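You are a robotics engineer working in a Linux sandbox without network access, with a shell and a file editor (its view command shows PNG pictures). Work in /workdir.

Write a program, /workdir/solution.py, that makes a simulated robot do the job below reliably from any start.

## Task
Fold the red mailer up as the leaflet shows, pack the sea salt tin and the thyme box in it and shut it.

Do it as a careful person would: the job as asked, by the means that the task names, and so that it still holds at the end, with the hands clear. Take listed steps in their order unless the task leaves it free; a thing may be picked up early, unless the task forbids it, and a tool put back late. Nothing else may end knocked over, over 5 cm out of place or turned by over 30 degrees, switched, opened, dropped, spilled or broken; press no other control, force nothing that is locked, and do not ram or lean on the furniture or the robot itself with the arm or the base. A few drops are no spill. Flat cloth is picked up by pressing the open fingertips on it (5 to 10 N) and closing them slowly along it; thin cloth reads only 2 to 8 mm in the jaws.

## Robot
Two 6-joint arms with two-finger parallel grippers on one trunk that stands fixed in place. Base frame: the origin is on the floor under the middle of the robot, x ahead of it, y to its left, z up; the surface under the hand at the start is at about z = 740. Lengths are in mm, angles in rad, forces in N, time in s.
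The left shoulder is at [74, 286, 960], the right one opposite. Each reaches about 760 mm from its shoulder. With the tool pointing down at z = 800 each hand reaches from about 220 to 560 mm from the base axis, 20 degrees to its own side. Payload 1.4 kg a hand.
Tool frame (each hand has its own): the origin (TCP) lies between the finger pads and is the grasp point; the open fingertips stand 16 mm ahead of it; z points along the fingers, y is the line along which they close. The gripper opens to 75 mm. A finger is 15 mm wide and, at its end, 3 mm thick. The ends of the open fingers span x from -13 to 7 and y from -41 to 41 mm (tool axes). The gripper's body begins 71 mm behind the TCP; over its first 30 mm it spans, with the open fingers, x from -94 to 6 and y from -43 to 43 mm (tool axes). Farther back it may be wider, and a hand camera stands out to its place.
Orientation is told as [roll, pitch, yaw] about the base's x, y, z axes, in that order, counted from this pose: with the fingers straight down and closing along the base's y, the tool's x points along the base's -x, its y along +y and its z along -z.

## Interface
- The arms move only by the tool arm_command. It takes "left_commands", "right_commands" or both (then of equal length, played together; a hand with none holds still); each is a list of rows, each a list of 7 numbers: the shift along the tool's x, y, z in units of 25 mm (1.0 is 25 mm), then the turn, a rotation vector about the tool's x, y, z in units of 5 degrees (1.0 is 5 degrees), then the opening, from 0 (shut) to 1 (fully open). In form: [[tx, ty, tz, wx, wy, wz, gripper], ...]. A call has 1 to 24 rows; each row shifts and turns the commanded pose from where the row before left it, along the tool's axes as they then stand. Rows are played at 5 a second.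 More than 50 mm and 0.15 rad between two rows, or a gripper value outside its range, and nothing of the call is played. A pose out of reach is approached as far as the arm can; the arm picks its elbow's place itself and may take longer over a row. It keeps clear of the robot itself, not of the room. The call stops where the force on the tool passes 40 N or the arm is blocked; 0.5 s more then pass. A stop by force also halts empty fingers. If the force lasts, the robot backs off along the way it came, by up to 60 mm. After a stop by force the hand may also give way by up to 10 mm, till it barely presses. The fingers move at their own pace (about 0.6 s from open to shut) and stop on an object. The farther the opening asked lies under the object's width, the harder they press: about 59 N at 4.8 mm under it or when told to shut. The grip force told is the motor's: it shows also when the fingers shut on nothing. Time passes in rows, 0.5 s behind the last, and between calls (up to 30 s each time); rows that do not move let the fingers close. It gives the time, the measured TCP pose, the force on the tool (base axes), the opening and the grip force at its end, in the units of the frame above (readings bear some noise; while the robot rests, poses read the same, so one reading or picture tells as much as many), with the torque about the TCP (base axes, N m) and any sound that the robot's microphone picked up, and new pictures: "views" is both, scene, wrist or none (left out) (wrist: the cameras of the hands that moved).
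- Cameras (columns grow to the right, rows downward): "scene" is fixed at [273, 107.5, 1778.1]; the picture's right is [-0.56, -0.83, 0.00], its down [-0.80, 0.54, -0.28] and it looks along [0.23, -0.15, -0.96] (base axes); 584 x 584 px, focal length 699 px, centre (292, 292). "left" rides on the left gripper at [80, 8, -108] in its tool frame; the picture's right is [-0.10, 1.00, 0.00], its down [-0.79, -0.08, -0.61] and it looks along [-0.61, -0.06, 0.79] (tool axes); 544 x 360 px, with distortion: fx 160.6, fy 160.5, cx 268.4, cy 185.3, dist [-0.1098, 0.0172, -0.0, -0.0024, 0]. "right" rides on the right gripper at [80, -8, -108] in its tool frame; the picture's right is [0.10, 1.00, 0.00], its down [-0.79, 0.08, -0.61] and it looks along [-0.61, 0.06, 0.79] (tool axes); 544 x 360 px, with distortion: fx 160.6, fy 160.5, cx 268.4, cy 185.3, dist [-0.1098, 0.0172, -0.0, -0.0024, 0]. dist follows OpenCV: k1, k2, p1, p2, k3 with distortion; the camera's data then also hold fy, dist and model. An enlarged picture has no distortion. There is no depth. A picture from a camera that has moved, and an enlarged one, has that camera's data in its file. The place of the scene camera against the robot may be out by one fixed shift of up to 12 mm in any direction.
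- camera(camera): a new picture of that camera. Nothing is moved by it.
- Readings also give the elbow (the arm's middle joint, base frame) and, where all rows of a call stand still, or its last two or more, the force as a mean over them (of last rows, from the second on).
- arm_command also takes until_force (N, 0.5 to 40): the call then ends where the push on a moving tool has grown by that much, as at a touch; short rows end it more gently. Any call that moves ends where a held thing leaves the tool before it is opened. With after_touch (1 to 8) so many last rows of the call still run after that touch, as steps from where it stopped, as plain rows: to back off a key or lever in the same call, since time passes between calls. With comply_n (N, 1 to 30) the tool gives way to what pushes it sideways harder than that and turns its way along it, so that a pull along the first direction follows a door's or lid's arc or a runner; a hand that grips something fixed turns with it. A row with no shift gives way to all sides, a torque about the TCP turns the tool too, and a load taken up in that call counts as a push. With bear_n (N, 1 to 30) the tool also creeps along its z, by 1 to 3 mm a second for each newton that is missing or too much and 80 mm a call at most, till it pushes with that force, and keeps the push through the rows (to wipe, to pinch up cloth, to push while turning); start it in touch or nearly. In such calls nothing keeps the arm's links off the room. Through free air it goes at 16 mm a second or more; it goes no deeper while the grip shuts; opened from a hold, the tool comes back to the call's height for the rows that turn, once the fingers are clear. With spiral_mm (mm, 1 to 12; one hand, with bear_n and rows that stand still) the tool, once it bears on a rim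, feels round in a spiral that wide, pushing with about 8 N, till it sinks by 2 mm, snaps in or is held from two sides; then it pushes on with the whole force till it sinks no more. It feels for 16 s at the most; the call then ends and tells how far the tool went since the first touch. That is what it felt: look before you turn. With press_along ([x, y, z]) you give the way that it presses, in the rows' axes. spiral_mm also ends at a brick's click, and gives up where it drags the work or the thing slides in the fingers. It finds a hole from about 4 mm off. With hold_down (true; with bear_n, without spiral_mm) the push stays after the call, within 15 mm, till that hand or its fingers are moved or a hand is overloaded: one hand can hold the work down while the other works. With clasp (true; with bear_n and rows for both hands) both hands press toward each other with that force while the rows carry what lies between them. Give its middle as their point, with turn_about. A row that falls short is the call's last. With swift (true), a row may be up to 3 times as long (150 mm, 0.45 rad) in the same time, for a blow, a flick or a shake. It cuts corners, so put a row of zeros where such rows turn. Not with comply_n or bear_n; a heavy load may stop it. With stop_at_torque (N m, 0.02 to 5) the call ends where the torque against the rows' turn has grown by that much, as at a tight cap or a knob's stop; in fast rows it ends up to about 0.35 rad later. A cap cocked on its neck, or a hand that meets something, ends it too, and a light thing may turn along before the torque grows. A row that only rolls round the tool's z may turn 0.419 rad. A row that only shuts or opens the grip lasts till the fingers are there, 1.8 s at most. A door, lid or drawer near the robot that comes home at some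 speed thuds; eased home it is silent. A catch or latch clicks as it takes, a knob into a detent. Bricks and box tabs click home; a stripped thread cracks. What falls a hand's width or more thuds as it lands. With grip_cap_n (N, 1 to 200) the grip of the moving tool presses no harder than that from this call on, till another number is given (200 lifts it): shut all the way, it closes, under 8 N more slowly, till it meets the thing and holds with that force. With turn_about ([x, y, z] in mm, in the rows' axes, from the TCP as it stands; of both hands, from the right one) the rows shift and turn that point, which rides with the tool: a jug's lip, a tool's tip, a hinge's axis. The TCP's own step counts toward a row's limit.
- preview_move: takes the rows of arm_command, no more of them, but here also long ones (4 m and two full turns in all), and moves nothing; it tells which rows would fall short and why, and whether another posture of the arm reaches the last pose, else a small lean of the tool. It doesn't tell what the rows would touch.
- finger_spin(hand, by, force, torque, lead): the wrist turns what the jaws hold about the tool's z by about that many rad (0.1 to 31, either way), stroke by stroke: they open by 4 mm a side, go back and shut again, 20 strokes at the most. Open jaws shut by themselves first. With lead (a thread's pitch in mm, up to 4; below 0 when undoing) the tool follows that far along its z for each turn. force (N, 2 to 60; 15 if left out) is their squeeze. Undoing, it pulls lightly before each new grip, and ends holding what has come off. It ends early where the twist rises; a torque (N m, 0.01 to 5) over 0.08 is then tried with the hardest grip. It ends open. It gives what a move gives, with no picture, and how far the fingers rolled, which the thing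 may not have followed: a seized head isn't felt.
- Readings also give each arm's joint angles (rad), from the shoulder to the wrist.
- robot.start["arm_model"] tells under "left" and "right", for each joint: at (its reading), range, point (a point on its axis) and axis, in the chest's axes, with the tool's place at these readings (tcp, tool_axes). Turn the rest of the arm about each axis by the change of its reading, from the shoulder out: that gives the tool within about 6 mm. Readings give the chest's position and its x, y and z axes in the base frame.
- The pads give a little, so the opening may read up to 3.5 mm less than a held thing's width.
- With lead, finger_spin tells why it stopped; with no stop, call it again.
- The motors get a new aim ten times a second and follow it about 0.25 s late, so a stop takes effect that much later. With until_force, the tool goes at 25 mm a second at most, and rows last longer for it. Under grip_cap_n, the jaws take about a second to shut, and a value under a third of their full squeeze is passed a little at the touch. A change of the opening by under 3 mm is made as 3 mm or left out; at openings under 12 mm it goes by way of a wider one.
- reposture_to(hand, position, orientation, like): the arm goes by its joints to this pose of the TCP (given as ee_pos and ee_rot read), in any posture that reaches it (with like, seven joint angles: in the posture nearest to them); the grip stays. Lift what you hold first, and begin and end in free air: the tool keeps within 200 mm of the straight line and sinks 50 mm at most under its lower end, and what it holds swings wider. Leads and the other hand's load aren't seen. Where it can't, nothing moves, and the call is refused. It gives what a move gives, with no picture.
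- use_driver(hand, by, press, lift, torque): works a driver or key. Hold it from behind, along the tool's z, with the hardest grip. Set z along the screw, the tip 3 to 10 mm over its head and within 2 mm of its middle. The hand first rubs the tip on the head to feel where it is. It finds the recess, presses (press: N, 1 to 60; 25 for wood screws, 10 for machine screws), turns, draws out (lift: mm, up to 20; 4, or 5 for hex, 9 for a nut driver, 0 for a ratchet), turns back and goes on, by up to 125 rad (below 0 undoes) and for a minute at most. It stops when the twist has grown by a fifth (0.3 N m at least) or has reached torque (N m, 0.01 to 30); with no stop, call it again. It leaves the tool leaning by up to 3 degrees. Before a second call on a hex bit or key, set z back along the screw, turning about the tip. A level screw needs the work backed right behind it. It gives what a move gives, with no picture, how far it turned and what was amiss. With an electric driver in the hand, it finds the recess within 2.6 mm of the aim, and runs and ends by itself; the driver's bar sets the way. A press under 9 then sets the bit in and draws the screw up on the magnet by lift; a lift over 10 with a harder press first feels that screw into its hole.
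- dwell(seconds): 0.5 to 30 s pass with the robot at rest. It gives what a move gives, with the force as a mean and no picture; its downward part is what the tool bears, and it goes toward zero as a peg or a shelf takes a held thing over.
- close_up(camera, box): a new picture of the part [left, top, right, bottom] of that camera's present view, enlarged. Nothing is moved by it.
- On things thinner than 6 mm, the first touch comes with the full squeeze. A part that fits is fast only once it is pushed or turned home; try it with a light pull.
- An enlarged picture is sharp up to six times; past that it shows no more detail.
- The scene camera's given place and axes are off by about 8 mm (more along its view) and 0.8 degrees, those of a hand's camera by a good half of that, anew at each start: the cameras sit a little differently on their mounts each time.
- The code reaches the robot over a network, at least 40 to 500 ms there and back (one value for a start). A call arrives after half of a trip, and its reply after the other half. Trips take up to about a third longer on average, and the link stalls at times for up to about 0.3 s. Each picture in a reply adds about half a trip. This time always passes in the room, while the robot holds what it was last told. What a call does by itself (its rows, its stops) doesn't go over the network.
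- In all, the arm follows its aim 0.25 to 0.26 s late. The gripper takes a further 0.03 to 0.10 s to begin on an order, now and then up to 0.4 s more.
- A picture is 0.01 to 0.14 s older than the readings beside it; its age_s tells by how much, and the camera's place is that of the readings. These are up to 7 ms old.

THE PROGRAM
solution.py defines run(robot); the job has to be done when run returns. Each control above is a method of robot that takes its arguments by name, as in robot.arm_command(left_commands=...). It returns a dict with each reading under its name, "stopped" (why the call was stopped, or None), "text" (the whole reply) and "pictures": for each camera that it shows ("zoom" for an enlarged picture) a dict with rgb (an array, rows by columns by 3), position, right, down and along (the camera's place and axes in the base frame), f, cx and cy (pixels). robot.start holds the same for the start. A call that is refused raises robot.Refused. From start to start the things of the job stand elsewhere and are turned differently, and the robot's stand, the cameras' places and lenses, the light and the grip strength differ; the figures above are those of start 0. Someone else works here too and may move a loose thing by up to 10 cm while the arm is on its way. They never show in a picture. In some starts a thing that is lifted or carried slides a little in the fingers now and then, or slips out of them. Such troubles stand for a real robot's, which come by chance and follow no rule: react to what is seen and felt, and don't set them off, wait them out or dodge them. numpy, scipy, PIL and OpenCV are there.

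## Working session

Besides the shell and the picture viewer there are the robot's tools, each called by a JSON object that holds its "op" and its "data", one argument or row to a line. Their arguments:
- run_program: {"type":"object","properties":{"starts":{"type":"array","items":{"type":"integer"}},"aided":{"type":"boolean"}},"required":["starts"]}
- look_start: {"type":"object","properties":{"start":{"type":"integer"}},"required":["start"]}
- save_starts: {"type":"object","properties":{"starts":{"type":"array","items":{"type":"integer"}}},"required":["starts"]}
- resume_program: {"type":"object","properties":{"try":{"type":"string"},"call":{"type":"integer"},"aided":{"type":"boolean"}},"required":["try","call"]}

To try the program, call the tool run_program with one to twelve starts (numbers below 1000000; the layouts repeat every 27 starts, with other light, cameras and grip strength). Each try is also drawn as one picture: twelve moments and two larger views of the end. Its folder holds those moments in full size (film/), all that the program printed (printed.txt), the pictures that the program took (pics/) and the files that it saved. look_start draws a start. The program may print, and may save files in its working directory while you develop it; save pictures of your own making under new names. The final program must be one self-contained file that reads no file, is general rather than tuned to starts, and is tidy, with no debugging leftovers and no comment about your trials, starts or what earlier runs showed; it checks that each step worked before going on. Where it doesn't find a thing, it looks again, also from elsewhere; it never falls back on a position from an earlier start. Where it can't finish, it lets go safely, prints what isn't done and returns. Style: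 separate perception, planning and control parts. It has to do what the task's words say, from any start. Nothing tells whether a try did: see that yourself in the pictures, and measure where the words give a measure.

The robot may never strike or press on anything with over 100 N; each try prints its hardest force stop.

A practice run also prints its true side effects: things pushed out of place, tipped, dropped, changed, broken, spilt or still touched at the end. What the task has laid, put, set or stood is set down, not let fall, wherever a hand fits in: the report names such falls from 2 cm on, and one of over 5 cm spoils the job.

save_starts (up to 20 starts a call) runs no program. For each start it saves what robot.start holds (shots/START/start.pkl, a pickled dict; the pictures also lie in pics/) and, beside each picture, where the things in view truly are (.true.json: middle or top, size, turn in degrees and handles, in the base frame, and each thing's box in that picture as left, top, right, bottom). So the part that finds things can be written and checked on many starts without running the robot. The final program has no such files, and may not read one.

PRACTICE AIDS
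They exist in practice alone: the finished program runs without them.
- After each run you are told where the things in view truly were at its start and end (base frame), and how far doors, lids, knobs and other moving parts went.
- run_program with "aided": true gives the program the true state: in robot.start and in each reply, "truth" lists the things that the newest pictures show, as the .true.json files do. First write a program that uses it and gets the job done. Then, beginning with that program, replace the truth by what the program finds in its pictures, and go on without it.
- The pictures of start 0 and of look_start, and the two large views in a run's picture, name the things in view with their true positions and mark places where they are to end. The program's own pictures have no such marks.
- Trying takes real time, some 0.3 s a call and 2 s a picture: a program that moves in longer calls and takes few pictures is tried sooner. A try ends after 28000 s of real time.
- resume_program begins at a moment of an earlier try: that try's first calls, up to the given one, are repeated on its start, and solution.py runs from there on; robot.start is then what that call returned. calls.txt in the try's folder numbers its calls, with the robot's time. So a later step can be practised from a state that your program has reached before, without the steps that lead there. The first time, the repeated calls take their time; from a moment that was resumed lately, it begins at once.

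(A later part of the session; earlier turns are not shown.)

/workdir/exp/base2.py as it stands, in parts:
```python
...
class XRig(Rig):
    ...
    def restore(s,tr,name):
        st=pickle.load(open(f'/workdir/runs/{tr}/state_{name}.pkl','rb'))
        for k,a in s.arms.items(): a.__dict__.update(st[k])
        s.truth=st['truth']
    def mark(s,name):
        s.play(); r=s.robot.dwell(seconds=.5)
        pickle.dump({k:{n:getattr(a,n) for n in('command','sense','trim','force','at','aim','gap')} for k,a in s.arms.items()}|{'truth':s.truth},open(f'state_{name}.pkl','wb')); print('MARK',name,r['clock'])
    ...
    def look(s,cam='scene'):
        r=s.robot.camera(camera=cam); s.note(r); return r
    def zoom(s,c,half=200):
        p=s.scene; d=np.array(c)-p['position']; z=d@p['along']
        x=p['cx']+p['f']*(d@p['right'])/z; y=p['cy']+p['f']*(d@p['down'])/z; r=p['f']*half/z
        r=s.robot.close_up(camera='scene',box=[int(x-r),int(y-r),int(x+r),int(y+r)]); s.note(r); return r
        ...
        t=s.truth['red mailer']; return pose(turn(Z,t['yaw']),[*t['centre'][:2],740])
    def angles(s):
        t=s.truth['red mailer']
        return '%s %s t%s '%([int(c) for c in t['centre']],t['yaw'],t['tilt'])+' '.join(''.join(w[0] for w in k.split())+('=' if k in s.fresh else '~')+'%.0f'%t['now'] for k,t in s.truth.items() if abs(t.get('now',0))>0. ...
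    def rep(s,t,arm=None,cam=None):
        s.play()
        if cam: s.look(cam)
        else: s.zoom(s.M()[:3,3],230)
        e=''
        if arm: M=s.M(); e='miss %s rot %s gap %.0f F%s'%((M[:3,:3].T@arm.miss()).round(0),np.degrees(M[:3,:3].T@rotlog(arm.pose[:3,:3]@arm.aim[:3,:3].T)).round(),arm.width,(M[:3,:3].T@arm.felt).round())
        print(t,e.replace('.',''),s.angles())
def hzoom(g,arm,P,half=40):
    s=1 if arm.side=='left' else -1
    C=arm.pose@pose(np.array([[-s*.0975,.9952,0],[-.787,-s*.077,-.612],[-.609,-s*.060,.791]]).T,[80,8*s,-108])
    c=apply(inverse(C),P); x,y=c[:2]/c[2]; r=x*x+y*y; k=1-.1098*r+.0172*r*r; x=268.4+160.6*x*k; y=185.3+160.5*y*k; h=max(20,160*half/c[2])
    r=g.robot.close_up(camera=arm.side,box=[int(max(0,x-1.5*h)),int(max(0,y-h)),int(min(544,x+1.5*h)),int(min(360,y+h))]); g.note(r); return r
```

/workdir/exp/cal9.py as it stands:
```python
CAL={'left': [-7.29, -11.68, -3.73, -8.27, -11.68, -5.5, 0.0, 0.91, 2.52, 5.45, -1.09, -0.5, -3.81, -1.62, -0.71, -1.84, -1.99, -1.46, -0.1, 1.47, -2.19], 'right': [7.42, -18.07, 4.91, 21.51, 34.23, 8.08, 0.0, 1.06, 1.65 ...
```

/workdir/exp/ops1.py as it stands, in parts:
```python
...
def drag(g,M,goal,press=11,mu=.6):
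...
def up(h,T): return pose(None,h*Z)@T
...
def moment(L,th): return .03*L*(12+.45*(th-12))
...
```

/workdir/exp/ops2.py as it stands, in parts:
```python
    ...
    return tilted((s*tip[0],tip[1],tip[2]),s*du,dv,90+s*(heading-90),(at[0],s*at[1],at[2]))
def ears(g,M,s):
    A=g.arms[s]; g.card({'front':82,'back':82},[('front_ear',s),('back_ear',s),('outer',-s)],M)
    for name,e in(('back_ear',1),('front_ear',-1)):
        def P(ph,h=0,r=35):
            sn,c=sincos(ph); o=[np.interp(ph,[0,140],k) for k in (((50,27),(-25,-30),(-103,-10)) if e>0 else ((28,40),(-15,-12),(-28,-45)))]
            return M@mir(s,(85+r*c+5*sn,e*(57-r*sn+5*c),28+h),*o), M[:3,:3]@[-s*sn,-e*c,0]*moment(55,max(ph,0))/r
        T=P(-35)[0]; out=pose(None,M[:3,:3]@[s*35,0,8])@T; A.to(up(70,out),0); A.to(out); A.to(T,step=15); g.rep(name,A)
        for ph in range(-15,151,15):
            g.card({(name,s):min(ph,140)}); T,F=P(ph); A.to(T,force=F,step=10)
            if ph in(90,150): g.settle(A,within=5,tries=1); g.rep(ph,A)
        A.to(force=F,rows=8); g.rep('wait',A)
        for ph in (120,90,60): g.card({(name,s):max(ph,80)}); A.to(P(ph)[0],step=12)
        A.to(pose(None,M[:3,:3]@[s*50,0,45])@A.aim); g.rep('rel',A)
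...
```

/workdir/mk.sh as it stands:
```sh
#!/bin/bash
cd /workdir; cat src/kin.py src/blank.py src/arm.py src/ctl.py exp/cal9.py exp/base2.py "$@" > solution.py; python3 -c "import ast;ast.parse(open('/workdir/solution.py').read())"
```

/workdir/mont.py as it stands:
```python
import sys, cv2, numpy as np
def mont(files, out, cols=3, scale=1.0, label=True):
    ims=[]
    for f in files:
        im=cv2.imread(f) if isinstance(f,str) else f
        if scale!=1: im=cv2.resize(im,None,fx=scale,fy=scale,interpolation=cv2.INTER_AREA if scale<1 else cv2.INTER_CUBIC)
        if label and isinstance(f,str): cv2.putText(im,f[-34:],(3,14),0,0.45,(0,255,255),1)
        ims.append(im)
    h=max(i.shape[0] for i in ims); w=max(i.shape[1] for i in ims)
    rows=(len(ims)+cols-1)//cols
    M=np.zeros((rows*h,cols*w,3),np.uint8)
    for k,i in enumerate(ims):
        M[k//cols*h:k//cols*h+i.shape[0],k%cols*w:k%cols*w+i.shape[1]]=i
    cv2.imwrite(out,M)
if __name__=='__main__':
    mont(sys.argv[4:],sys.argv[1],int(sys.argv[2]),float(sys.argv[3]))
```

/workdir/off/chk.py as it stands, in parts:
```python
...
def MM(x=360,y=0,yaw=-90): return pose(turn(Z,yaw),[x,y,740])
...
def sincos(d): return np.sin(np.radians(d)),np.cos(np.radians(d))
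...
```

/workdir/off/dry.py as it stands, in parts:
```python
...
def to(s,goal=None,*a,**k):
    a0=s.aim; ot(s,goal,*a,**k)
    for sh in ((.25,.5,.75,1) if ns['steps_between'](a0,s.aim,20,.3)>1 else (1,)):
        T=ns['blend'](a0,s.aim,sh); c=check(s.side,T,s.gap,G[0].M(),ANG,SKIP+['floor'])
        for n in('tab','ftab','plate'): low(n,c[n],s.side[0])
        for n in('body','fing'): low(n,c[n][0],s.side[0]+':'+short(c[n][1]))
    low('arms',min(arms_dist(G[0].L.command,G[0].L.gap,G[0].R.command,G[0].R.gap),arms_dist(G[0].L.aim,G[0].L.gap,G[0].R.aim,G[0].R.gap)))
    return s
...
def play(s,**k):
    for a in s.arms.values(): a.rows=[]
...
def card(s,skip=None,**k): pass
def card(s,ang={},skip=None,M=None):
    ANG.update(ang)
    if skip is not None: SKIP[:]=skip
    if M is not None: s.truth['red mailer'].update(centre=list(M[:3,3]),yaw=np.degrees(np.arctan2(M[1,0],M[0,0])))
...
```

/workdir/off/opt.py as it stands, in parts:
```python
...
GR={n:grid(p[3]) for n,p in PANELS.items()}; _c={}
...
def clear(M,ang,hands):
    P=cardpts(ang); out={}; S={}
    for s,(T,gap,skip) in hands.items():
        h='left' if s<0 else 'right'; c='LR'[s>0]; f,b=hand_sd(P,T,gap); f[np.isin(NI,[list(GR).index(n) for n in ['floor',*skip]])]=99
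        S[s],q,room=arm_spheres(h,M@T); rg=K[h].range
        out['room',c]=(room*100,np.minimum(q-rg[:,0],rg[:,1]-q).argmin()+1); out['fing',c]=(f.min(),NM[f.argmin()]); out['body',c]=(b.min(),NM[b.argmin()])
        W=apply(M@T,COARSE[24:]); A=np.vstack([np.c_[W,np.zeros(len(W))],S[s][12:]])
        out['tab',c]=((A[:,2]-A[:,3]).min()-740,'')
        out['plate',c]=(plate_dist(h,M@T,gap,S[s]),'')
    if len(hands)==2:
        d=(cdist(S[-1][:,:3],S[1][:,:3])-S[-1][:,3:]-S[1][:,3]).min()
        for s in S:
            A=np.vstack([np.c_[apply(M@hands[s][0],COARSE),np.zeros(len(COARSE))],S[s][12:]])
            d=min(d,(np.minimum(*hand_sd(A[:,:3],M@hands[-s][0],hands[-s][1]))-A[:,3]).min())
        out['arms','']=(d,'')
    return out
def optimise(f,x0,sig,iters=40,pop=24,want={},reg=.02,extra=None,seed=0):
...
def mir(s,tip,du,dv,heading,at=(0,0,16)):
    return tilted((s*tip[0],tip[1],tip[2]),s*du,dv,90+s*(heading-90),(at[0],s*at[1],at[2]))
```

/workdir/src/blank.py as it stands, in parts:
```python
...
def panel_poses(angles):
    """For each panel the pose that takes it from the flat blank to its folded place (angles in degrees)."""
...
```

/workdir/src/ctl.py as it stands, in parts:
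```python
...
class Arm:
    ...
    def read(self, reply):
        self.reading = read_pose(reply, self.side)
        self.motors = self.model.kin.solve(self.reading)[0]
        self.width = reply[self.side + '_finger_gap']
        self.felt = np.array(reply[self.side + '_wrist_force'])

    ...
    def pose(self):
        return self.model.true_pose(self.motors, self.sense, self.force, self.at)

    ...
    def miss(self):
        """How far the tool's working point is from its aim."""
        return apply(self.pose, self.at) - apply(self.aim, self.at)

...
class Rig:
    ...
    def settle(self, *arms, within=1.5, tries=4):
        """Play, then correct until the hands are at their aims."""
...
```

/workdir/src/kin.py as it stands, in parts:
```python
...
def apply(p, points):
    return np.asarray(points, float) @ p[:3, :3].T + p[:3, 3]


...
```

{"op": "run_program", "data": {
  "starts": [9],
  "aided": true
}}

```text
start 9: the program ran to its end; ended at 240 s after 163 calls; force stops 0; side effects: kit box is still touched; picture: runs/032_start9/film.png
truly, at the start (base frame, mm): red mailer middle [419.0, -27.0, 741.0], turned -90.0 degrees; sea salt tin middle [388.0, 271.0, 749.0], turned 149.0 degrees; red mailer inside top [423.0, -27.0, 743.0], turned -90.0 degrees; thyme box middle [570.0, -241.0, 749.0], turned -82.0 degrees; grooved side middle [339.0, -555.0, 764.0], turned 90.0 degrees; red mailer left front ear middle [337.0, 81.0, 741.0], turned to -0.0 degrees (shut 90.0, open 0.0); grooved side middle [410.0, -555.0, 764.0], turned -90.0 degrees; red mailer left inner wall middle [419.0, 159.0, 741.0], turned to 0.0 degrees (shut 90.0, open 0.0); red mailer left wall top middle [419.0, 126.0, 741.0], turned to 0.0 degrees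 (shut 90.0, open 0.0); red mailer left outer wall middle [419.0, 92.0, 741.0], turned to -0.0 degrees (shut 90.0, open 0.0); red mailer front wall middle [336.0, -27.0, 741.0], turned to 0.0 degrees (shut 90.0, open 0.0); red mailer left back ear middle [501.0, 81.0, 741.0], turned to 0.0 degrees (shut 90.0, open 0.0); carved tile middle [499.0, -540.0, 748.0], turned -96.0 degrees; carved tile middle [499.0, -620.0, 748.0], turned -86.0 degrees; red mailer back wall middle [502.0, -27.0, 741.0], turned to -0.0 degrees (shut 90.0, open 0.0); red mailer right inner wall middle [419.0, -213.0, 741.0], turned to 0.0 degrees (shut 90.0, open 0.0)
truly, at the end (base frame, mm): red mailer middle [412.0, 12.0, 742.0], turned -80.0 degrees; sea salt tin middle [388.0, 271.0, 749.0], turned 149.0 degrees; red mailer inside top [416.0, 13.0, 743.0], turned -80.0 degrees; thyme box middle [570.0, -241.0, 749.0], turned -82.0 degrees; red mailer left outer wall middle [392.0, 129.0, 742.0], turned to 0.5 degrees (shut 90.0, open 0.0); red mailer left front ear middle [335.0, 108.0, 770.0], turned to -9.1 degrees (shut 90.0, open 0.0); red mailer left wall top middle [387.0, 163.0, 742.0], turned to -0.7 degrees (shut 90.0, open 0.0); red mailer right back ear middle [473.0, -70.0, 778.0], turned to 74.0 degrees (shut 90.0, open 0.0); red mailer right lid wing middle [514.0, -61.0, 850.0], turned to 58.8 degrees (shut 90.0, open 0.0); red mailer left inner wall middle [381.0, 194.0, 752.0], turned to 19.8 degrees (shut 90.0, open 0.0); red mailer left back ear middle [463.0, 130.0, 765.0], turned to -10.5 degrees (shut 90.0, open 0.0); red mailer front wall middle [357.0, 3.0, 771.0], turned to 83.0 degrees (shut 90.0, open 0.0); red mailer right front ear middle [375.0, -104.0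, 770.0], turned to 1.7 degrees (shut 90.0, open 0.0); red mailer right outer wall middle [432.0, -105.0, 742.0], turned to -0.0 degrees (shut 90.0, open 0.0); red mailer right inner wall middle [441.0, -158.0, 767.0], turned to 57.5 degrees (shut 90.0, open 0.0); red mailer back wall middle [478.0, 23.0, 769.0], turned to 62.0 degrees (shut 90.0, open 0.0)
truly, parts that move: red mailer left front ear turns from 90 (shut) to 0 (open) degrees: -0 at the start, -23.8 to -0 on the way, -9.1 at the end; red mailer left inner wall turns from 90 (shut) to 0 (open) degrees: 0 at the start, 0 to 53.3 on the way, 19.8 at the end; red mailer left wall top turns from 90 (shut) to 0 (open) degrees: 0 at the start, -0.7 to 0.3 on the way, -0.7 at the end; red mailer left outer wall turns from 90 (shut) to 0 (open) degrees: -0 at the start, -0.1 to 3.2 on the way, 0.5 at the end; red mailer front wall turns from 90 (shut) to 0 (open) degrees: 0 at the start, 0 to 147.3 on the way, 83 at the end; red mailer left back ear turns from 90 (shut) to 0 (open) degrees: 0 at the start, -27.3 to 0.1 on the way, -10.5 at the end; red mailer back wall turns from 90 (shut) to 0 (open) degrees: -0 at the start, -0 to 146.4 on the way, 62 at the end; red mailer right inner wall turns from 90 (shut) to 0 (open) degrees: 0 at the start, 0 to 115.4 on the way, 57.5 at the end
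 -86.0 t0 lfe=-9 liw=20 fw=83 lbe=-10 bw~64 riw=21 rbe=74 rfe=-9 rlw=59 llw~-4
front_ear miss [ 0 -2  0] rot [ 0 -0  0] gap 0 F[ 4 -4  3] [405, 7, 742] -86.0 t0 lfe=-9 liw=20 fw=83 lbe=-10 bw=64 riw=21 rbe=74 rfe=-9 rlw~59 llw~-4
90 miss [-4 -4  1] rot [-1  1  0] gap 0 F[  5 -10   2] [410, 11, 742] -82.0 t0 lfe=-9 liw=20 fw=106 lbe=-10 bw=64 riw=21 rbe=74 rfe=4 rlw~59 llw~-4
150 miss [ -5 -10  -1] rot [-2  1  1] gap 0 F[-3  5 -3] [411, 11, 741] -82.0 t0 lfe=-9 liw=20 fw=96 lbe=-10 bw=64 riw=21 rbe=74 rfe=2 rlw~59 llw~-4
wait miss [-4 -7 -0] rot [-1  1  0] gap 0 F[-3  5 -3] [411, 11, 741] -82.0 t0 lfe=-9 liw=20 fw=96 lbe=-10 bw=64 riw=21 rbe=74 rfe=2 rlw~59 llw~-4
rel miss [1 3 1] rot [ 0 -0 -0] gap 0 F[-2 -1 -4] [412, 12, 742] -81.0 t0 lfe=-9 liw=20 fw=83 lbe=-10 bw=64 riw=21 rbe=74 rfe=2 rlw~59 llw~-4
MARK ears 209.1
under miss [1 0 1] rot [ 0 -0 -0] gap 0 F[ 6  7 -6] [412, 12, 742] -81.0 t0 lfe=-9 liw=20 fw=83 lbe=-10 bw=64 riw=21 rwt=1 rbe=74 rfe=2 rlw~59 llw~-4
lift miss [ 7  3 -1] rot [ 0 -1 -1] gap 0 F[ 6  6 -4] [412, 12, 742] -80.0 t0 lfe=-9 liw=20 fw=83 lbe=-10 bw=64 riw=62 row=3 rwt=14 rbe=74 rfe=2 rlw~59 llw~-4
slide miss [-0  2  4] rot [ 0  0 -0] gap 0 F[ 5  7 -4] [412, 12, 742] -80.0 t0 lfe=-9 liw=20 fw=83 lbe=-10 bw~64 riw=115 row=3 rwt=11 rbe=74 rfe=2 rlw=59 llw~-4
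up miss [-16  -8   5] rot [-1  3  2] gap 0 F[ 0  5 -4] [412, 12, 741] -80.0 t0 lfe=-9 liw=20 fw=83 lbe=-10 bw~64 riw=60 rbe=74 rfe=2 rlw=59 llw~-4
V miss [-12  -7   7] rot [-1  3  2] gap 40 F[-2 -7  3] [412, 12, 741] -80.0 t0 lfe=-9 liw=20 fw=83 lbe=-10 bw~64 riw=60 rbe=74 rfe=2 rlw=59 llw~-4
over miss [-20  -1   8] rot [-0  3  1] gap 54 F[ 1 -2 -5] [412, 12, 742] -80.0 t0 lfe=-9 liw=20 fw=83 lbe=-10 bw~64 riw=58 rbe=74 rfe=2 rlw=59 llw~-4
level miss [-22  -4   0] rot [-0  4  1] gap 51 F[ 3 -8  1] [412, 12, 742] -80.0 t0 lfe=-9 liw=20 fw=83 lbe=-10 bw~64 riw=58 rbe=74 rfe=2 rlw=59 llw~-4
down miss [-12  -6  -4] rot [-1  1  1] gap 45 F[1 2 3] [412, 12, 742] -80.0 t0 lfe=-9 liw=20 fw=83 lbe=-10 bw~64 riw=58 rbe=74 rfe=2 rlw=59 llw~-4
squeeze miss [-9 -5 -3] rot [-1  2  0] gap 31 F[ 4 -6  3] [412, 12, 742] -80.0 t0 lfe=-9 liw=20 fw=83 lbe=-10 bw~64 riw=58 rbe=74 rfe=2 rlw=59 llw~-4
shut miss [ 4 -4 -1] rot [-1 -0 -0] gap 0 F[ 5 -8  1] [412, 12, 742] -80.0 t0 lfe=-9 liw=20 fw=83 lbe=-10 bw=62 riw=58 rbe=74 rfe=2 rlw~59 llw~-4
rel miss [-0  7  4] rot [ 1  0 -1] gap 40 F[ 0 -1 -4] [412, 12, 742] -80.0 t0 lfe=-9 liw=20 fw=83 lbe=-10 bw=62 riw=58 rbe=74 rfe=2 rlw=59 llw~-4
MARK side 239.7
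```

```bash
cd /workdir && sed -n '3,34p' runs/032_start9/printed.txt | sed 's/rot \[[^]]*\]//; s/lfe=-9 liw=20//; s/ [a-z]*~-*[0-9]*//g' ; grep dwell runs/032_start9/calls.txt | tr '\n' ' '; ls runs/032_start9/pics/*zoom.png | sed -n '24,31p;36,38p' | tr '\n' ' '; python3 mont.py pics/m.png 4 0.55 $(ls runs/032_start9/pics/*zoom.png | sed -n '24,27p;29,31p;37p')
```

```text
flip miss [ 1 -2 -2]  gap 55 F[ 9 -3 23] [384, -4, 742] -114.0 t0 riw=48
rel miss [ 2 -1  3]  gap 72 F[-5  2 -0] [386, -2, 742] -114.0 t0 riw=21
flip miss [ 0 -3 -2]  gap 57 F[-0 -5 23] [385, -2, 741] -114.0 t0 fw=47 riw=21
rel miss [ 0 -4  2]  gap 72 F[-7  4 -1] [385, -3, 742] -114.0 t0 fw=20 riw=21
flip miss [-7  1 -4]  gap 54 F[-4  7 18] [385, -2, 742] -114.0 t0 fw=20 bw=47 riw=21
rel miss [-4  7  6]  gap 75 F[ 6 -6  1] [379, -2, 742] -114.0 t0 fw=20 bw=16 riw=21
flip miss [ 5  3 -4]  gap 56 F[-4 -0 23] [379, -1, 742] -114.0 t0 liw=52 fw=20 bw=16 riw=21
rel miss [-4  1  4]  gap 73 F[ 0  1 -4] [379, -2, 742] -114.0 t0 liw=24 fw=20 bw=16 riw=21
MARK flipped 80.4
fork miss [ 0 -0  0]  gap 32 F[-4 -2  4] [379, -2, 742] -114.0 t0 liw=24 fw=20 bw=16 riw=21
grasp miss [ 6  8 11]  gap 2 F[ 3 -3 -4] [388, -14, 745] -115.0 t3 liw=24 fw=45 bw=16 riw=21
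160 miss [5 9 8]  gap 3 F[-3 -5 10] [368, -4, 744] -72.0 t1 lfe=-24 liw=24 low=1 fw=147 bw=16 rfe=-24
back miss [ 2 -1  6]  gap 2 F[ 4  0 20] [371, 7, 742] -126.0 t0 lfe=-9 liw=24 fw=86 bw=15 rfe=-9 l=-1
rel miss [-11   9  -3]  gap 30 F[ 1 -2 -3] [373, 6, 750] -126.0 t9 lfe=-9 liw=24 fw=83 bw=15 rfe=-9 l=-1
MARK front 111.1
ready miss [-2 -0  0]  gap 0 F[2 2 3] [372, 7, 741] -126.0 t0 lfe=-9 liw=21 fw=83 bw=15 l=-1
in miss [-0 -4 -0]  gap 0 F[2 3 3] [372, 7, 741] -126.0 t0 lfe=-9 liw=21 fw=83 bw=15 l=-1
38 miss [ 1 -3  4]  gap 0 F[-0 -2 -5] [372, 7, 745] -126.0 t3 lfe=-9 liw=21 low=3 fw=83 bw=39 rlw=10 l=5
68 miss [ 1 -2  6]  gap 0 F[ 6 -6  2] [372, 7, 742] -126.0 t0  fw=83 bw=72 rlw=1 l=2
98 miss [ 3 -9  3]  gap 0 F[-0  0 -2] [372, 7, 741] -126.0 t0  fw=83 bw=103 rlw=1
128 miss [  3 -10  -2]  gap 0 F[ 1 -1 -2] [372, 7, 741] -126.0 t0  fw=83 lbe=-1 bw=134 rbe=-1 rlw=1 llw=-1
148 miss [ 1 -2  4]  gap 0 F[-5  8 11] [372, 7, 741] -126.0 t0  fw=83 lbe=-18 bw=144 rbe=-18 rlw=1 l=-4 llw=-13
more miss [ 1 -4  1]  gap 0 F[-4  6 11] [372, 7, 741] -126.0 t0  fw=83 lbe=-27 bw=146 rbe=-27 rlw=1 l=-4 llw=-17
rel miss [-3  5  1]  gap 0 F[-2  5 -3] [369, 9, 741] -126.0 t0  fw=83 lbe=-10 riw=21 rbe=-10 rlw=1 llw=-4
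MARK back 147.1
grasp miss [ 1 -1  0]  gap 3 F[-1 -0  5] [368, 10, 741] -126.0 t0  fw=83 lbe=-10 bw=82 rbe=-10 rfe=-9 llw=-4
shifted miss [6 4 7]  gap 30 F[-1 -1 -2] [399, 1, 741] -90.0 t0  fw=83 lbe=-10 bw=79 rfe=-9 rlw=1 llw=-4
MARK shifted 166.0
back_ear miss [2 3 3]  gap 18 F[2 1 4] [399, 1, 742] -90.0 t0  fw=83 lbe=-10 bw=78 riw=21 rbe=-9 rlw=1
90 miss [3 8 7]  gap 0 F[7 0 6] [403, 5, 746] -87.0 t3  low=3 fw=83 lbe=-10 riw=21 row=-3 rbe=69 rfe=-9 rlw=80
150 miss [-5  9 10]  gap 0 F[1 1 4] [405, 7, 742] -86.0 t0  fw=83 lbe=-10 bw=64 rbe=132 rfe=-9 rlw=59
wait miss [-3  7  7]  gap 0 F[1 1 3] [405, 7, 742] -86.0 t0  fw=83 lbe=-10 bw=64 rbe=132 rfe=-9 rlw=59
46 80.4 s dwell 67 111.1 s dwell 93 147.1 s dwell 106 166.0 s dwell 134 209.1 s dwell 163 239.7 s dwell runs/032_start9/pics/112_zoom.png runs/032_start9/pics/120_zoom.png runs/032_start9/pics/128_zoom.png runs/032_start9/pics/135_zoom.png runs/032_start9/pics/139_zoom.png runs/032_start9/pics/142_zoom.png runs/032_start9/pics/144_zoom.png runs/032_start9/pics/147_zoom.png runs/032_start9/pics/160_zoom.png runs/032_start9/pics/166_zoom.png runs/032_start9/pics/169_zoom.png 
```

View /workdir/pics/m.png

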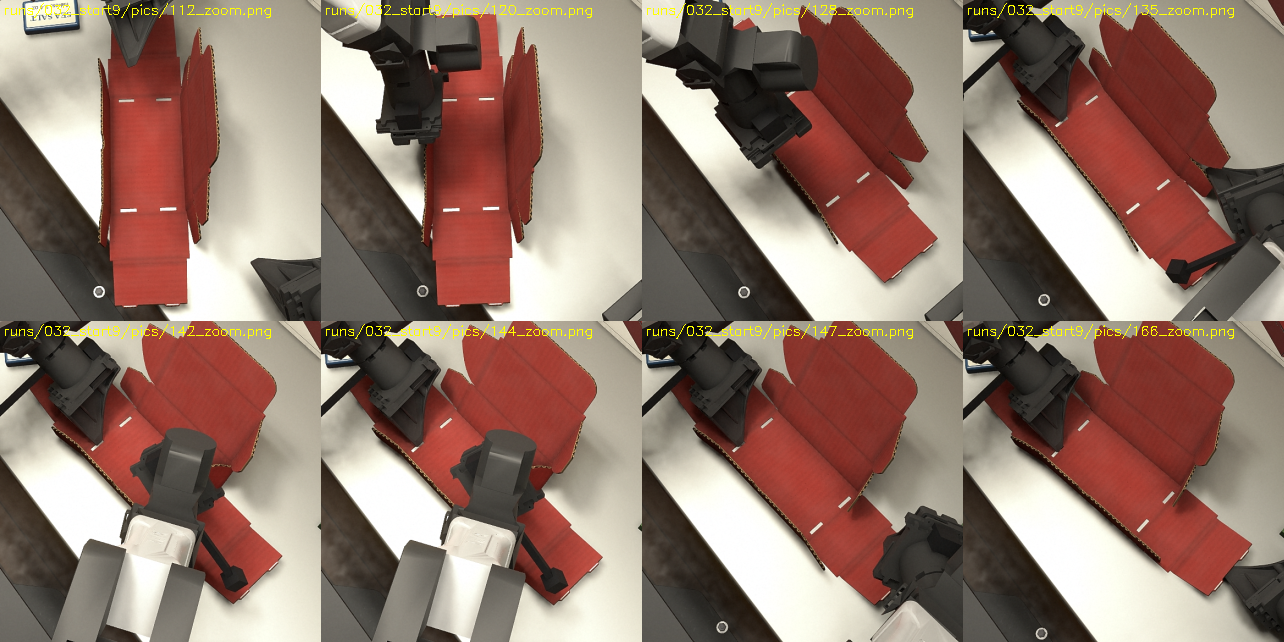

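```bash
cd /workdir
python3 - <<'E'
s=open('off/opt.py').read()
s=s.replace("f[np.isin(NI,[list(GR).index(n) for n in ['floor',*skip]])]=99","f[np.isin(NI,[list(GR).index(n) for n in ['floor',*skip] if n!='tip'])]=99\n        if 'tip' in skip: f=f+np.maximum(0,12-.3*np.maximum(0,np.linalg.norm(P-apply(T,[0,0,16]),axis=1)-15))")
open('off/opt.py','w').write(s)
E
cat > off/t8.py <<'E'
exec(open('/workdir/off/opt.py').read())
M=MM(400,0,-90); e=int(sys.argv[1]); other=float(sys.argv[2])
hold=(mir(-1,(80,-25,3),45,-15,-90,(5,0,16)),0,[('outer',-1),('front_ear',-1),('back_ear',-1),('wing',-1)])
def f(x):
    name=('back_ear' if e>0 else 'front_ear',1); fr=[]
    for ph in(-10,20,45,70,95,120,145):
        sn,c=sincos(ph); o=[np.interp(ph,[0,70,140],x[k::4]) for k in range(4)]
        fr.append((M,{'front':83,'back':82+6*c*(e>0),('back_ear',1):other,('front_ear',1):other,name:ph,('inner',1):21},{1:(mir(1,(85+38*c+5*sn,e*(55-38*sn+5*c),o[3]),*o[:3]),0,['tip']),-1:hold}))
    return fr
x0=[50,0,-90,18, 50,-15,-80,20, 30,-30,-20,28] if e>0 else [30,-25,-20,18, 35,-10,-20,20, 40,0,-30,28]
x=optimise(f,x0,[10,10,25,3]*3,iters=50,reg=.15,want=dict(fing=13),extra=lambda x:(np.maximum(0,x[3::4]-[20,24,32])**2).sum()/30+(np.diff(x[2::4])**2).sum()/2e4)
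E
(python3 off/t8.py 1 -9; python3 off/t8.py -1 80) > /tmp/a & (python3 off/t8.py 1 80; python3 off/t8.py -1 -9) > /tmp/b; wait; cat /tmp/a /tmp/b
```

```text
cost 2.10 [51, 8, -85, 18, 44, -33, -91, 22, 24, -38, -73, 29]
   0 fingR=12:back_ear bodyL=9:wing
   1 bodyL=9:wing
   2 bodyL=10:wing
   3 bodyL=13:wing
   4 bodyL=16:front_ear
   5 bodyL=16:front_ear
   6 bodyL=16:front_ear
cost 0.63 [11, -28, 33, 20, 50, -7, 29, 24, 40, 5, -14, 31]
   0 roomR=44:3 bodyL=16:front_ear
   1 bodyL=16:front_ear
   2 fingR=11:front_ear bodyL=16:front_ear
   3 bodyL=16:front_ear
   4 fingR=10:front_ear bodyL=16:front_ear
   5 fingR=12:front_ear bodyL=16:front_ear
   6 bodyL=16:front_ear
cost 2.25 [45, 11, -99, 20, 46, -31, -91, 23, 21, -37, -63, 31]
   0 bodyL=9:wing
   1 bodyL=9:wing
   2 bodyL=10:wing
   3 bodyL=13:wing
   4 fingR=10:wing bodyL=16:front_ear
   5 fingR=10:front_ear bodyL=16:front_ear
   6 bodyL=16:front_ear
cost 0.63 [11, -28, 33, 20, 50, -7, 29, 24, 40, 5, -14, 31]
   0 roomR=44:3 bodyL=16:front_ear
   1 bodyL=16:front_ear
   2 fingR=11:front_ear bodyL=16:front_ear
   3 bodyL=16:front_ear
   4 fingR=10:front_ear bodyL=16:front_ear
   5 fingR=12:front_ear bodyL=16:front_ear
   6 bodyL=16:front_ear
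```

```bash
cd /workdir && python3 - <<'E'
s=open('exp/ops2.py').read()
s=s[:s.index('def ears(')]
s+='''EAR={1:[49,9,-90,18, 45,-32,-91,22, 23,-38,-70,29],-1:[15,-28,20,19, 42,-10,15,23, 40,3,-14,30]}
def ears(g,M,s):
    A=g.arms[s]; g.card({'front':82,'back':82},[('front_ear',s),('back_ear',s),('outer',-s)],M)
    for name,e in(('back_ear',1),('front_ear',-1)):
        def P(ph,r=38):
            sn,c=sincos(ph); o=[np.interp(ph,[0,70,140],EAR[e][k::4]) for k in range(4)]
            return M@mir(s,(85+r*c+5*sn,e*(55-r*sn+5*c),o[3]),*o[:3]), M[:3,:3]@[-s*sn,-e*c,0]*moment(55,max(ph,0))/r
        T=P(-35,42)[0]; out=pose(None,M[:3,:3]@[s*35,0,8])@T; A.to(up(70,out),0); A.to(out); A.to(T,step=15); g.settle(A,within=3,tries=2); g.rep(name,A)
        for ph in range(-15,151,15):
            g.card({(name,s):min(ph,140)}); T,F=P(ph); A.to(T,force=F,step=10)
            if ph in(45,90,150): g.settle(A,within=5,tries=1); g.rep(ph,A)
        for ph in (120,90,60): g.card({(name,s):max(ph,80)}); A.to(P(ph)[0],step=12)
        A.to(pose(None,M[:3,:3]@[s*50,0,35])@A.aim); g.rep('rel',A)
def side(g,M,s):
    A=g.arms[s]; g.card({},[('outer',s),('top',s),('inner',s),('outer',-s)],M); D=lambda u,w:M[:3,:3]@[s*u,0,w]
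    def go(u,w,tilt,gap,F=(0,0),**k):
        A.to(M@mir(s,(u,2,w),tilt,np.interp(tilt,[0,56],[-20,-10]),-90,(1,-gap/2,16)),gap,force=D(*F),at=[1,-s*gap/2,16],**k)
    go(235,60,45,0); go(228,8,56,0); g.settle(A,within=2,tries=2); go(203,8,56,0,step=8); g.rep('under',A)
    K=np.array([(5,28,56,0),(20,40,56,0),(50,55,52,0),(72,68,40,20),(88,85,20,55),(88,110,5,68),(88,135,0,68)],float)
    for i in np.arange(0,6.1,.5):
        o,f,t,gap=[np.interp(i,range(7),k) for k in K.T]; ang={('outer',s):o,('top',s):f/2-max(0,(60-f)/4),('inner',s):f/2+max(0,(60-f)/4)}; g.card(ang)
        p=apply(panel_poses(ang)['inner',s],[s*200,0,-2]); sn,c=sincos(o+f); Fn=moment(98,f/2)/44
        go(s*p[0],p[2],t,gap,(-Fn*sn,Fn*c),step=10)
        if i in(2,4,6): g.rep((o,f),A)
    g.look(A.side)
    go(54,27,0,42,(0,-2),rows=4); g.rep('near',A)
    A.gap=0; A.to(M@mir(s,(85,2,24),0,-20,-90,(1,0,16)),rows=4); g.play(grip_cap_n=30); g.rep('shut',A); g.look(A.side)
    A.to(gap=40,rows=3); A.to(up(70,A.aim)); g.rep('rel',A); g.look(A.side)
'''
open('exp/ops2.py','w').write(s)
s=open('exp/base2.py').read()
i=s.index('    def angles'); j=s.index('def hzoom')
s=s[:i]+'''    def angles(s):
        t=s.truth['red mailer']; old=getattr(s,'said',{}); now={''.join(w[0] for w in k.split()):round(t['now']) for k,t in s.truth.items() if 'now' in t}
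        out=' '.join('%s=%d'%(k,v) for k,v in now.items() if abs(v-old.get(k,0))>1); old.update({k:v for k,v in now.items() if abs(v-old.get(k,0))>1})
        p=[*t['centre'],t['yaw'],t['tilt']]
        if np.abs(np.subtract(p,old.get('p',0))).max()>1: out+=' @%d,%d,%d,%d,t%d'%tuple(p); old['p']=p
        s.said=old; return out
    def rep(s,t,arm=None,cam=None):
        s.play()
        if cam: s.look(cam)
        else: s.zoom(s.M()[:3,3]+40*Z,170)
        e=''
        if arm: M=s.M(); e='m%d,%d,%d g%.0f F%d,%d,%d'%(*(M[:3,:3].T@arm.miss()).round(),arm.width,*(M[:3,:3].T@arm.felt).round())
        print(t,e,s.angles())
'''+s[j:]
open('exp/base2.py','w').write(s)
E
sed -i "s/g.rep((o,f),A)/g.rep('%d,%d'%(o,f),A)/" exp/ops2.py
cp exp/e13.py exp/e13a.py; cat > exp/e13.py <<'E'
def run(robot):
    g=XRig(robot); L,R=g.L,g.R; g.restore('032_start9','shifted')
    H=g.M()@mir(-1,(80,-25,3),45,-15,-90,(5,0,16)); L.to(up(100,H),0); hold(g,L,H,press=24)
    ears(g,g.M(),1); g.mark('ears')
    side(g,g.M(),1); g.mark('side')
E
cat > dry.sh <<'E'
#!/bin/bash
cd /workdir; python3 off/dry.py 419 -27 -90 "$@" | sed -E 's/ftab=[0-3][lr]//;s/ftab=-0[lr]//;s/body=(1[0-9]|2[0-9])[lr]:[a-zA-Z_]*//;s/fing=([3-9]|1[0-9])[lr]:[a-zA-Z_]*//;s/tab=(1[2-9]|2[0-9]|30)[lr]//;s/room=(2[5-9]|[34][0-9])[lr][0-9]//;s/arms=[56][0-9]//' | awk 'NF>1'
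E
chmod +x dry.sh; ./mk.sh exp/ops1.py exp/ops2.py exp/e13.py; ./dry.sh
```

```text
back_ear     fing=2l:outerL
88,85  body=8r:tuck fing=-0r:lid
88,135  body=9r:tuck fing=0r:wingR 
near  body=9r:lid fing=0r:lid
shut  body=9r:lid fing=-1r:front_earR
rel  body=9r:lid fing=0r:lid
```

{"op": "resume_program", "data": {
  "try": "032_start9",
  "call": 106,
  "aided": true
}}

```text
start 9: the program crashed; ended at 239 s after 51 calls; force stops 0; side effects: kit box is still touched; kit box right inner is still touched; picture: runs/033_start9/film.png
truly, at the start (base frame, mm): red mailer middle [419.0, -27.0, 741.0], turned -90.0 degrees; sea salt tin middle [388.0, 271.0, 749.0], turned 149.0 degrees; red mailer inside top [423.0, -27.0, 743.0], turned -90.0 degrees; thyme box middle [570.0, -241.0, 749.0], turned -82.0 degrees; grooved side middle [339.0, -555.0, 764.0], turned 90.0 degrees; red mailer left front ear middle [337.0, 81.0, 741.0], turned to -0.0 degrees (shut 90.0, open 0.0); grooved side middle [410.0, -555.0, 764.0], turned -90.0 degrees; red mailer left inner wall middle [419.0, 159.0, 741.0], turned to 0.0 degrees (shut 90.0, open 0.0); red mailer left wall top middle [419.0, 126.0, 741.0], turned to 0.0 degrees (shut 90.0, open 0.0); red mailer left outer wall middle [419.0, 92.0, 741.0], turned to -0.0 degrees (shut 90.0, open 0.0); red mailer front wall middle [336.0, -27.0, 741.0], turned to 0.0 degrees (shut 90.0, open 0.0); red mailer left back ear middle [501.0, 81.0, 741.0], turned to 0.0 degrees (shut 90.0, open 0.0); carved tile middle [499.0, -540.0, 748.0], turned -96.0 degrees; carved tile middle [499.0, -620.0, 748.0], turned -86.0 degrees; red mailer back wall middle [502.0, -27.0, 741.0], turned to -0.0 degrees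 (shut 90.0, open 0.0); red mailer right inner wall middle [419.0, -213.0, 741.0], turned to 0.0 degrees (shut 90.0, open 0.0)
truly, at the end (base frame, mm): red mailer middle [398.0, 2.0, 741.0], turned -90.0 degrees; sea salt tin middle [388.0, 271.0, 749.0], turned 149.0 degrees; red mailer inside top [402.0, 2.0, 743.0], turned -90.0 degrees; thyme box middle [570.0, -241.0, 749.0], turned -82.0 degrees; red mailer right inner wall middle [398.0, -68.0, 781.0], turned to 101.8 degrees (shut 90.0, open 0.0); red mailer right wall top middle [398.0, -85.0, 805.0], turned to 50.7 degrees (shut 90.0, open 0.0); red mailer left outer wall middle [398.0, 121.0, 742.0], turned to 0.7 degrees (shut 90.0, open 0.0); red mailer right outer wall middle [398.0, -87.0, 772.0], turned to 88.8 degrees (shut 90.0, open 0.0); red mailer left front ear middle [331.0, 110.0, 767.0], turned to -8.8 degrees (shut 90.0, open 0.0); red mailer right front ear middle [355.0, -84.0, 777.0], turned to 88.9 degrees (shut 90.0, open 0.0); red mailer right back ear middle [442.0, -84.0, 778.0], turned to 88.9 degrees (shut 90.0, open 0.0); red mailer left wall top middle [399.0, 155.0, 742.0], turned to -0.7 degrees (shut 90.0, open 0.0); red mailer front wall middle [333.0, 2.0, 769.0], turned to 66.2 degrees (shut 90.0, open 0.0); red mailer back wall middle [464.0, 1.0, 769.0], turned to 65.2 degrees (shut 90.0, open 0.0); red mailer left back ear middle [466.0, 109.0, 766.0], turned to -8.9 degrees (shut 90.0, open 0.0); red mailer left inner wall middle [399.0, 186.0, 752.0], turned to 19.8 degrees (shut 90.0, open 0.0)
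truly, parts that move: red mailer left front ear turns from 90 (shut) to 0 (open) degrees: -0 at the start, -23.8 to -0 on the way, -8.8 at the end; red mailer left inner wall turns from 90 (shut) to 0 (open) degrees: 0 at the start, 0 to 53.3 on the way, 19.8 at the end; red mailer left wall top turns from 90 (shut) to 0 (open) degrees: 0 at the start, -0.7 to 0.3 on the way, -0.7 at the end; red mailer left outer wall turns from 90 (shut) to 0 (open) degrees: -0 at the start, -0.1 to 2.7 on the way, 0.7 at the end; red mailer front wall turns from 90 (shut) to 0 (open) degrees: 0 at the start, 0 to 147.3 on the way, 66.2 at the end; red mailer left back ear turns from 90 (shut) to 0 (open) degrees: 0 at the start, -27.3 to 0.1 on the way, -8.9 at the end; red mailer back wall turns from 90 (shut) to 0 (open) degrees: -0 at the start, -0 to 146.4 on the way, 65.2 at the end; red mailer right inner wall turns from 90 (shut) to 0 (open) degrees: 0 at the start, 0 to 101.8 on the way, 101.8 at the end
back_ear m0,0,2 g8 F1,1,3 lfe=-9 liw=20 fw=83 lbe=-10 bw=79 riw=21 rbe=-10 rfe=-9 llw=-4 @399,1,742,-90,t0
45 m-1,0,0 g0 F3,6,-4 rbe=47
90 m-2,2,6 g0 F-1,1,5 rbe=90
150 m-8,13,14 g0 F1,0,4 bw=58 rbe=147
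rel m1,6,4 g0 F-1,-1,-5 rbe=79
front_ear m1,-2,1 g0 F6,-2,2 bw=63
45 m3,-2,-1 g0 F2,-6,1 fw=85 rfe=40
90 m-5,-2,2 g0 F2,2,4 fw=81 rfe=96
150 m-2,-13,0 g0 F0,-5,2 fw=63 rfe=154
rel m1,2,0 g0 F-2,-1,-5 fw=66 rfe=82
MARK ears 215.3
under m-1,2,2 g0 F6,5,-6 
50,55 m-1,-2,1 g0 F3,7,-3 riw=41 row=52 rwt=10
88,85 m6,-2,0 g55 F8,-6,3 bw=65 riw=47 row=99 rwt=19 rbe=113 rfe=114
88,135 m1,0,18 g67 F5,-6,9 riw=56 rwt=55 rbe=111 rfe=112
near m-11,0,23 g46 F-5,1,10 riw=66 rwt=49
shut m-25,4,8 g0 F-9,6,-3 riw=100 row=89 rwt=51 rbe=89 rfe=89
  >> ["right hand out of reach, approached as far as the arm can: row 1 (row 1: the arm can't take that pose from this posture; short by "]
Traceback (most recent call last):
  File "solution.py", line 590, in run
    side(g,g.M(),1); g.mark('side')
    ~~~~^^^^^^^^^^^
  File "solution.py", line 585, in side
    A.to(gap=40,rows=3); A.to(up(70,A.aim)); g.rep('rel',A); g.look(A.side)
                                             ~~~~~^^^^^^^^^
  File "solution.py", line 431, in rep
    s.play()
    ~~~~~~^^
  File "solution.py", line 367, in play
    raise Blocked(reply['stopped'] or 'a pose was out of reach')
<run_path>.Blocked: a pose was out of reach
```

```bash
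cd /workdir && python3 mont.py pics/m.png 3 0.75 $(ls runs/033_start9/pics/*.png | tail -6); tail -3 runs/033_start9/calls.txt
sed -i 's/e\[:130\]/e[:200]/' exp/base2.py
sed -i 's/\[20,24,32\]/[16,16,16]/; s/,18, /,16, /g; s/,20, /,16, /g; s/,28\]/,16]/g; s/,120,145)/,120,142)/; s/fing=13/fing=11/; s/.front.:83,.back.:82+6\*c\*(e>0)/"front":86,"back":85/' off/t8.py; python3 off/t8.py 1 -9 > /tmp/a & python3 off/t8.py -1 80 > /tmp/b; wait; cat /tmp/a /tmp/b | sed 's/bodyL=[^ ]*//' | awk 'NF>1'
```

```text
155 237.5 s close_up
156 237.8 s camera
157 239.3 s arm_command
cost 2.41 [46, 2, -91, 15, 37, -36, -98, 16, 10, -43, -88, 16]
   0 fingR=9:back_ear 
   2 bodyR=17:wing 
   4 fingR=9:wing 
   5 fingR=10:back_ear 
   6 fingR=9:back_ear 
cost 2.75 [36, -12, 21, 15, 46, -1, 11, 17, 37, 4, -13, 17]
   0 roomR=43:3 
   2 fingR=9:front_ear 
   3 fingR=9:front_ear tabR=18: 
   4 fingR=6:front_ear 
   5 fingR=7:front_ear 
   6 fingR=10:front_ear bodyR=16:inner 
```

View /workdir/pics/m.png

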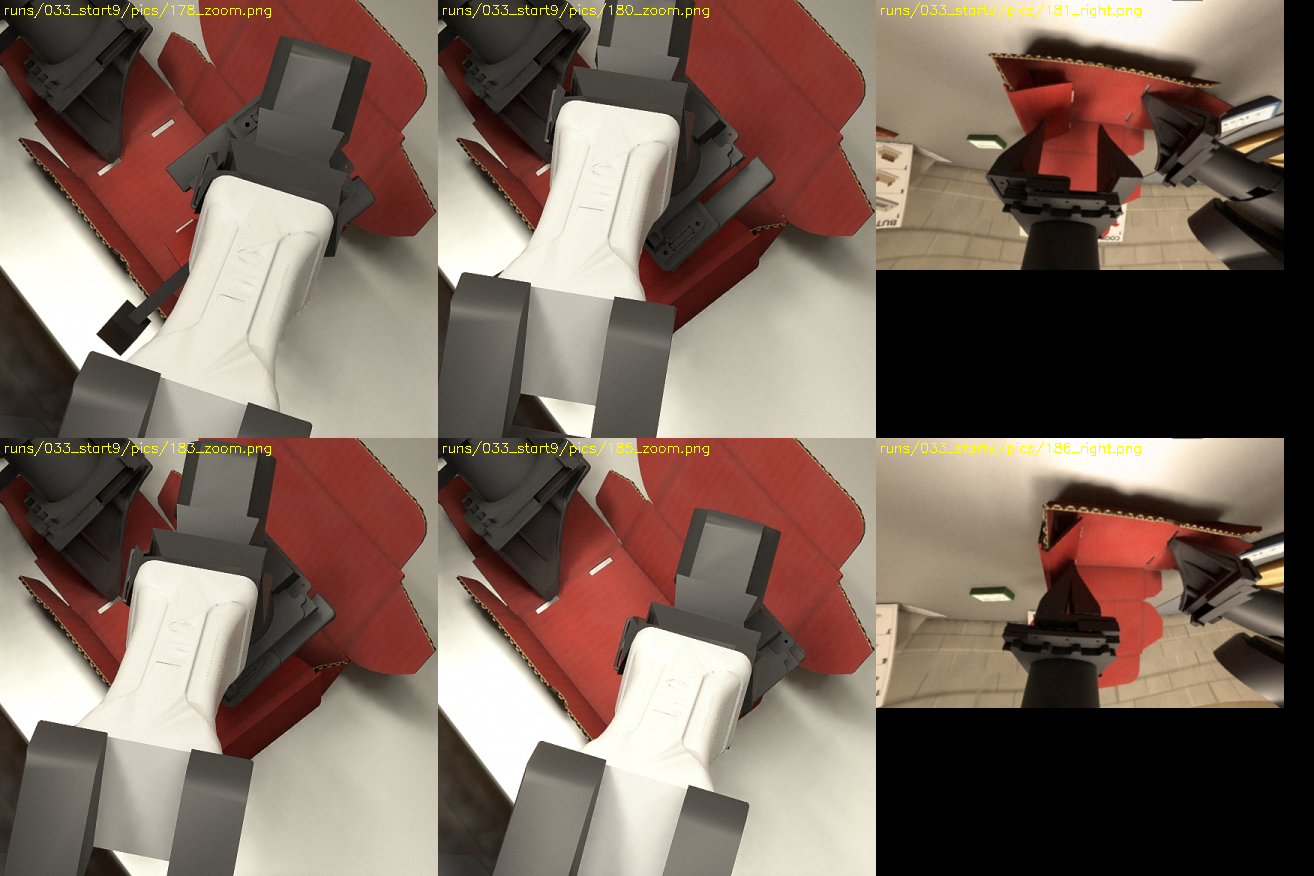

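```bash
cd /workdir && python3 - <<'E'
s=open('exp/ops2.py').read()
s=s.replace("(1,-gap/2,16)),gap,force=D(*F),at=[1,-s*gap/2,16]","(1,gap/2,16)),gap,force=D(*F),at=[1,s*gap/2,16]")
i=s.index('EAR={'); j=s.index('def ears(')
s=s[:i]+"EAR={1:[46,2,-91,17, 38,-35,-95,16, 12,-42,-85,15],-1:[34,-14,18,17, 44,-2,8,16, 37,3,-13,15]}\n"+s[j:]
s=s.replace("[-s*sn,-e*c,0]*moment","[-s*sn,-e*c,-.5*np.clip(ph/100-.4,0,1)]*moment").replace("range(-15,151,15)","range(-20,146,15)").replace("if ph in(45,90,150): g.settle(A,within=5,tries=1); g.rep(ph,A)","if ph in(40,85,115,145): g.settle(A,within=4,tries=1); g.rep(ph,A)")
s=s.replace("(88,85,20,55),(88,110,5,68),(88,135,0,68)","(85,85,20,55),(86,110,5,66),(87,135,0,60)").replace("if i in(2,4,6): g.rep","if i in(4,5,6): g.settle(A,within=4,tries=1); g.rep")
open('exp/ops2.py','w').write(s)
E
./mk.sh exp/ops1.py exp/ops2.py exp/e13.py; ./dry.sh
```

```text
back_ear   fing=2l:outerL
85,85   body=9r:tuck fing=0r:lid
86,110   fing=2r:lid
87,135   fing=2r:wingR
near  body=9r:lid fing=0r:lid
shut  body=9r:lid fing=-1r:front_earR
rel  body=9r:lid fing=0r:lid
```

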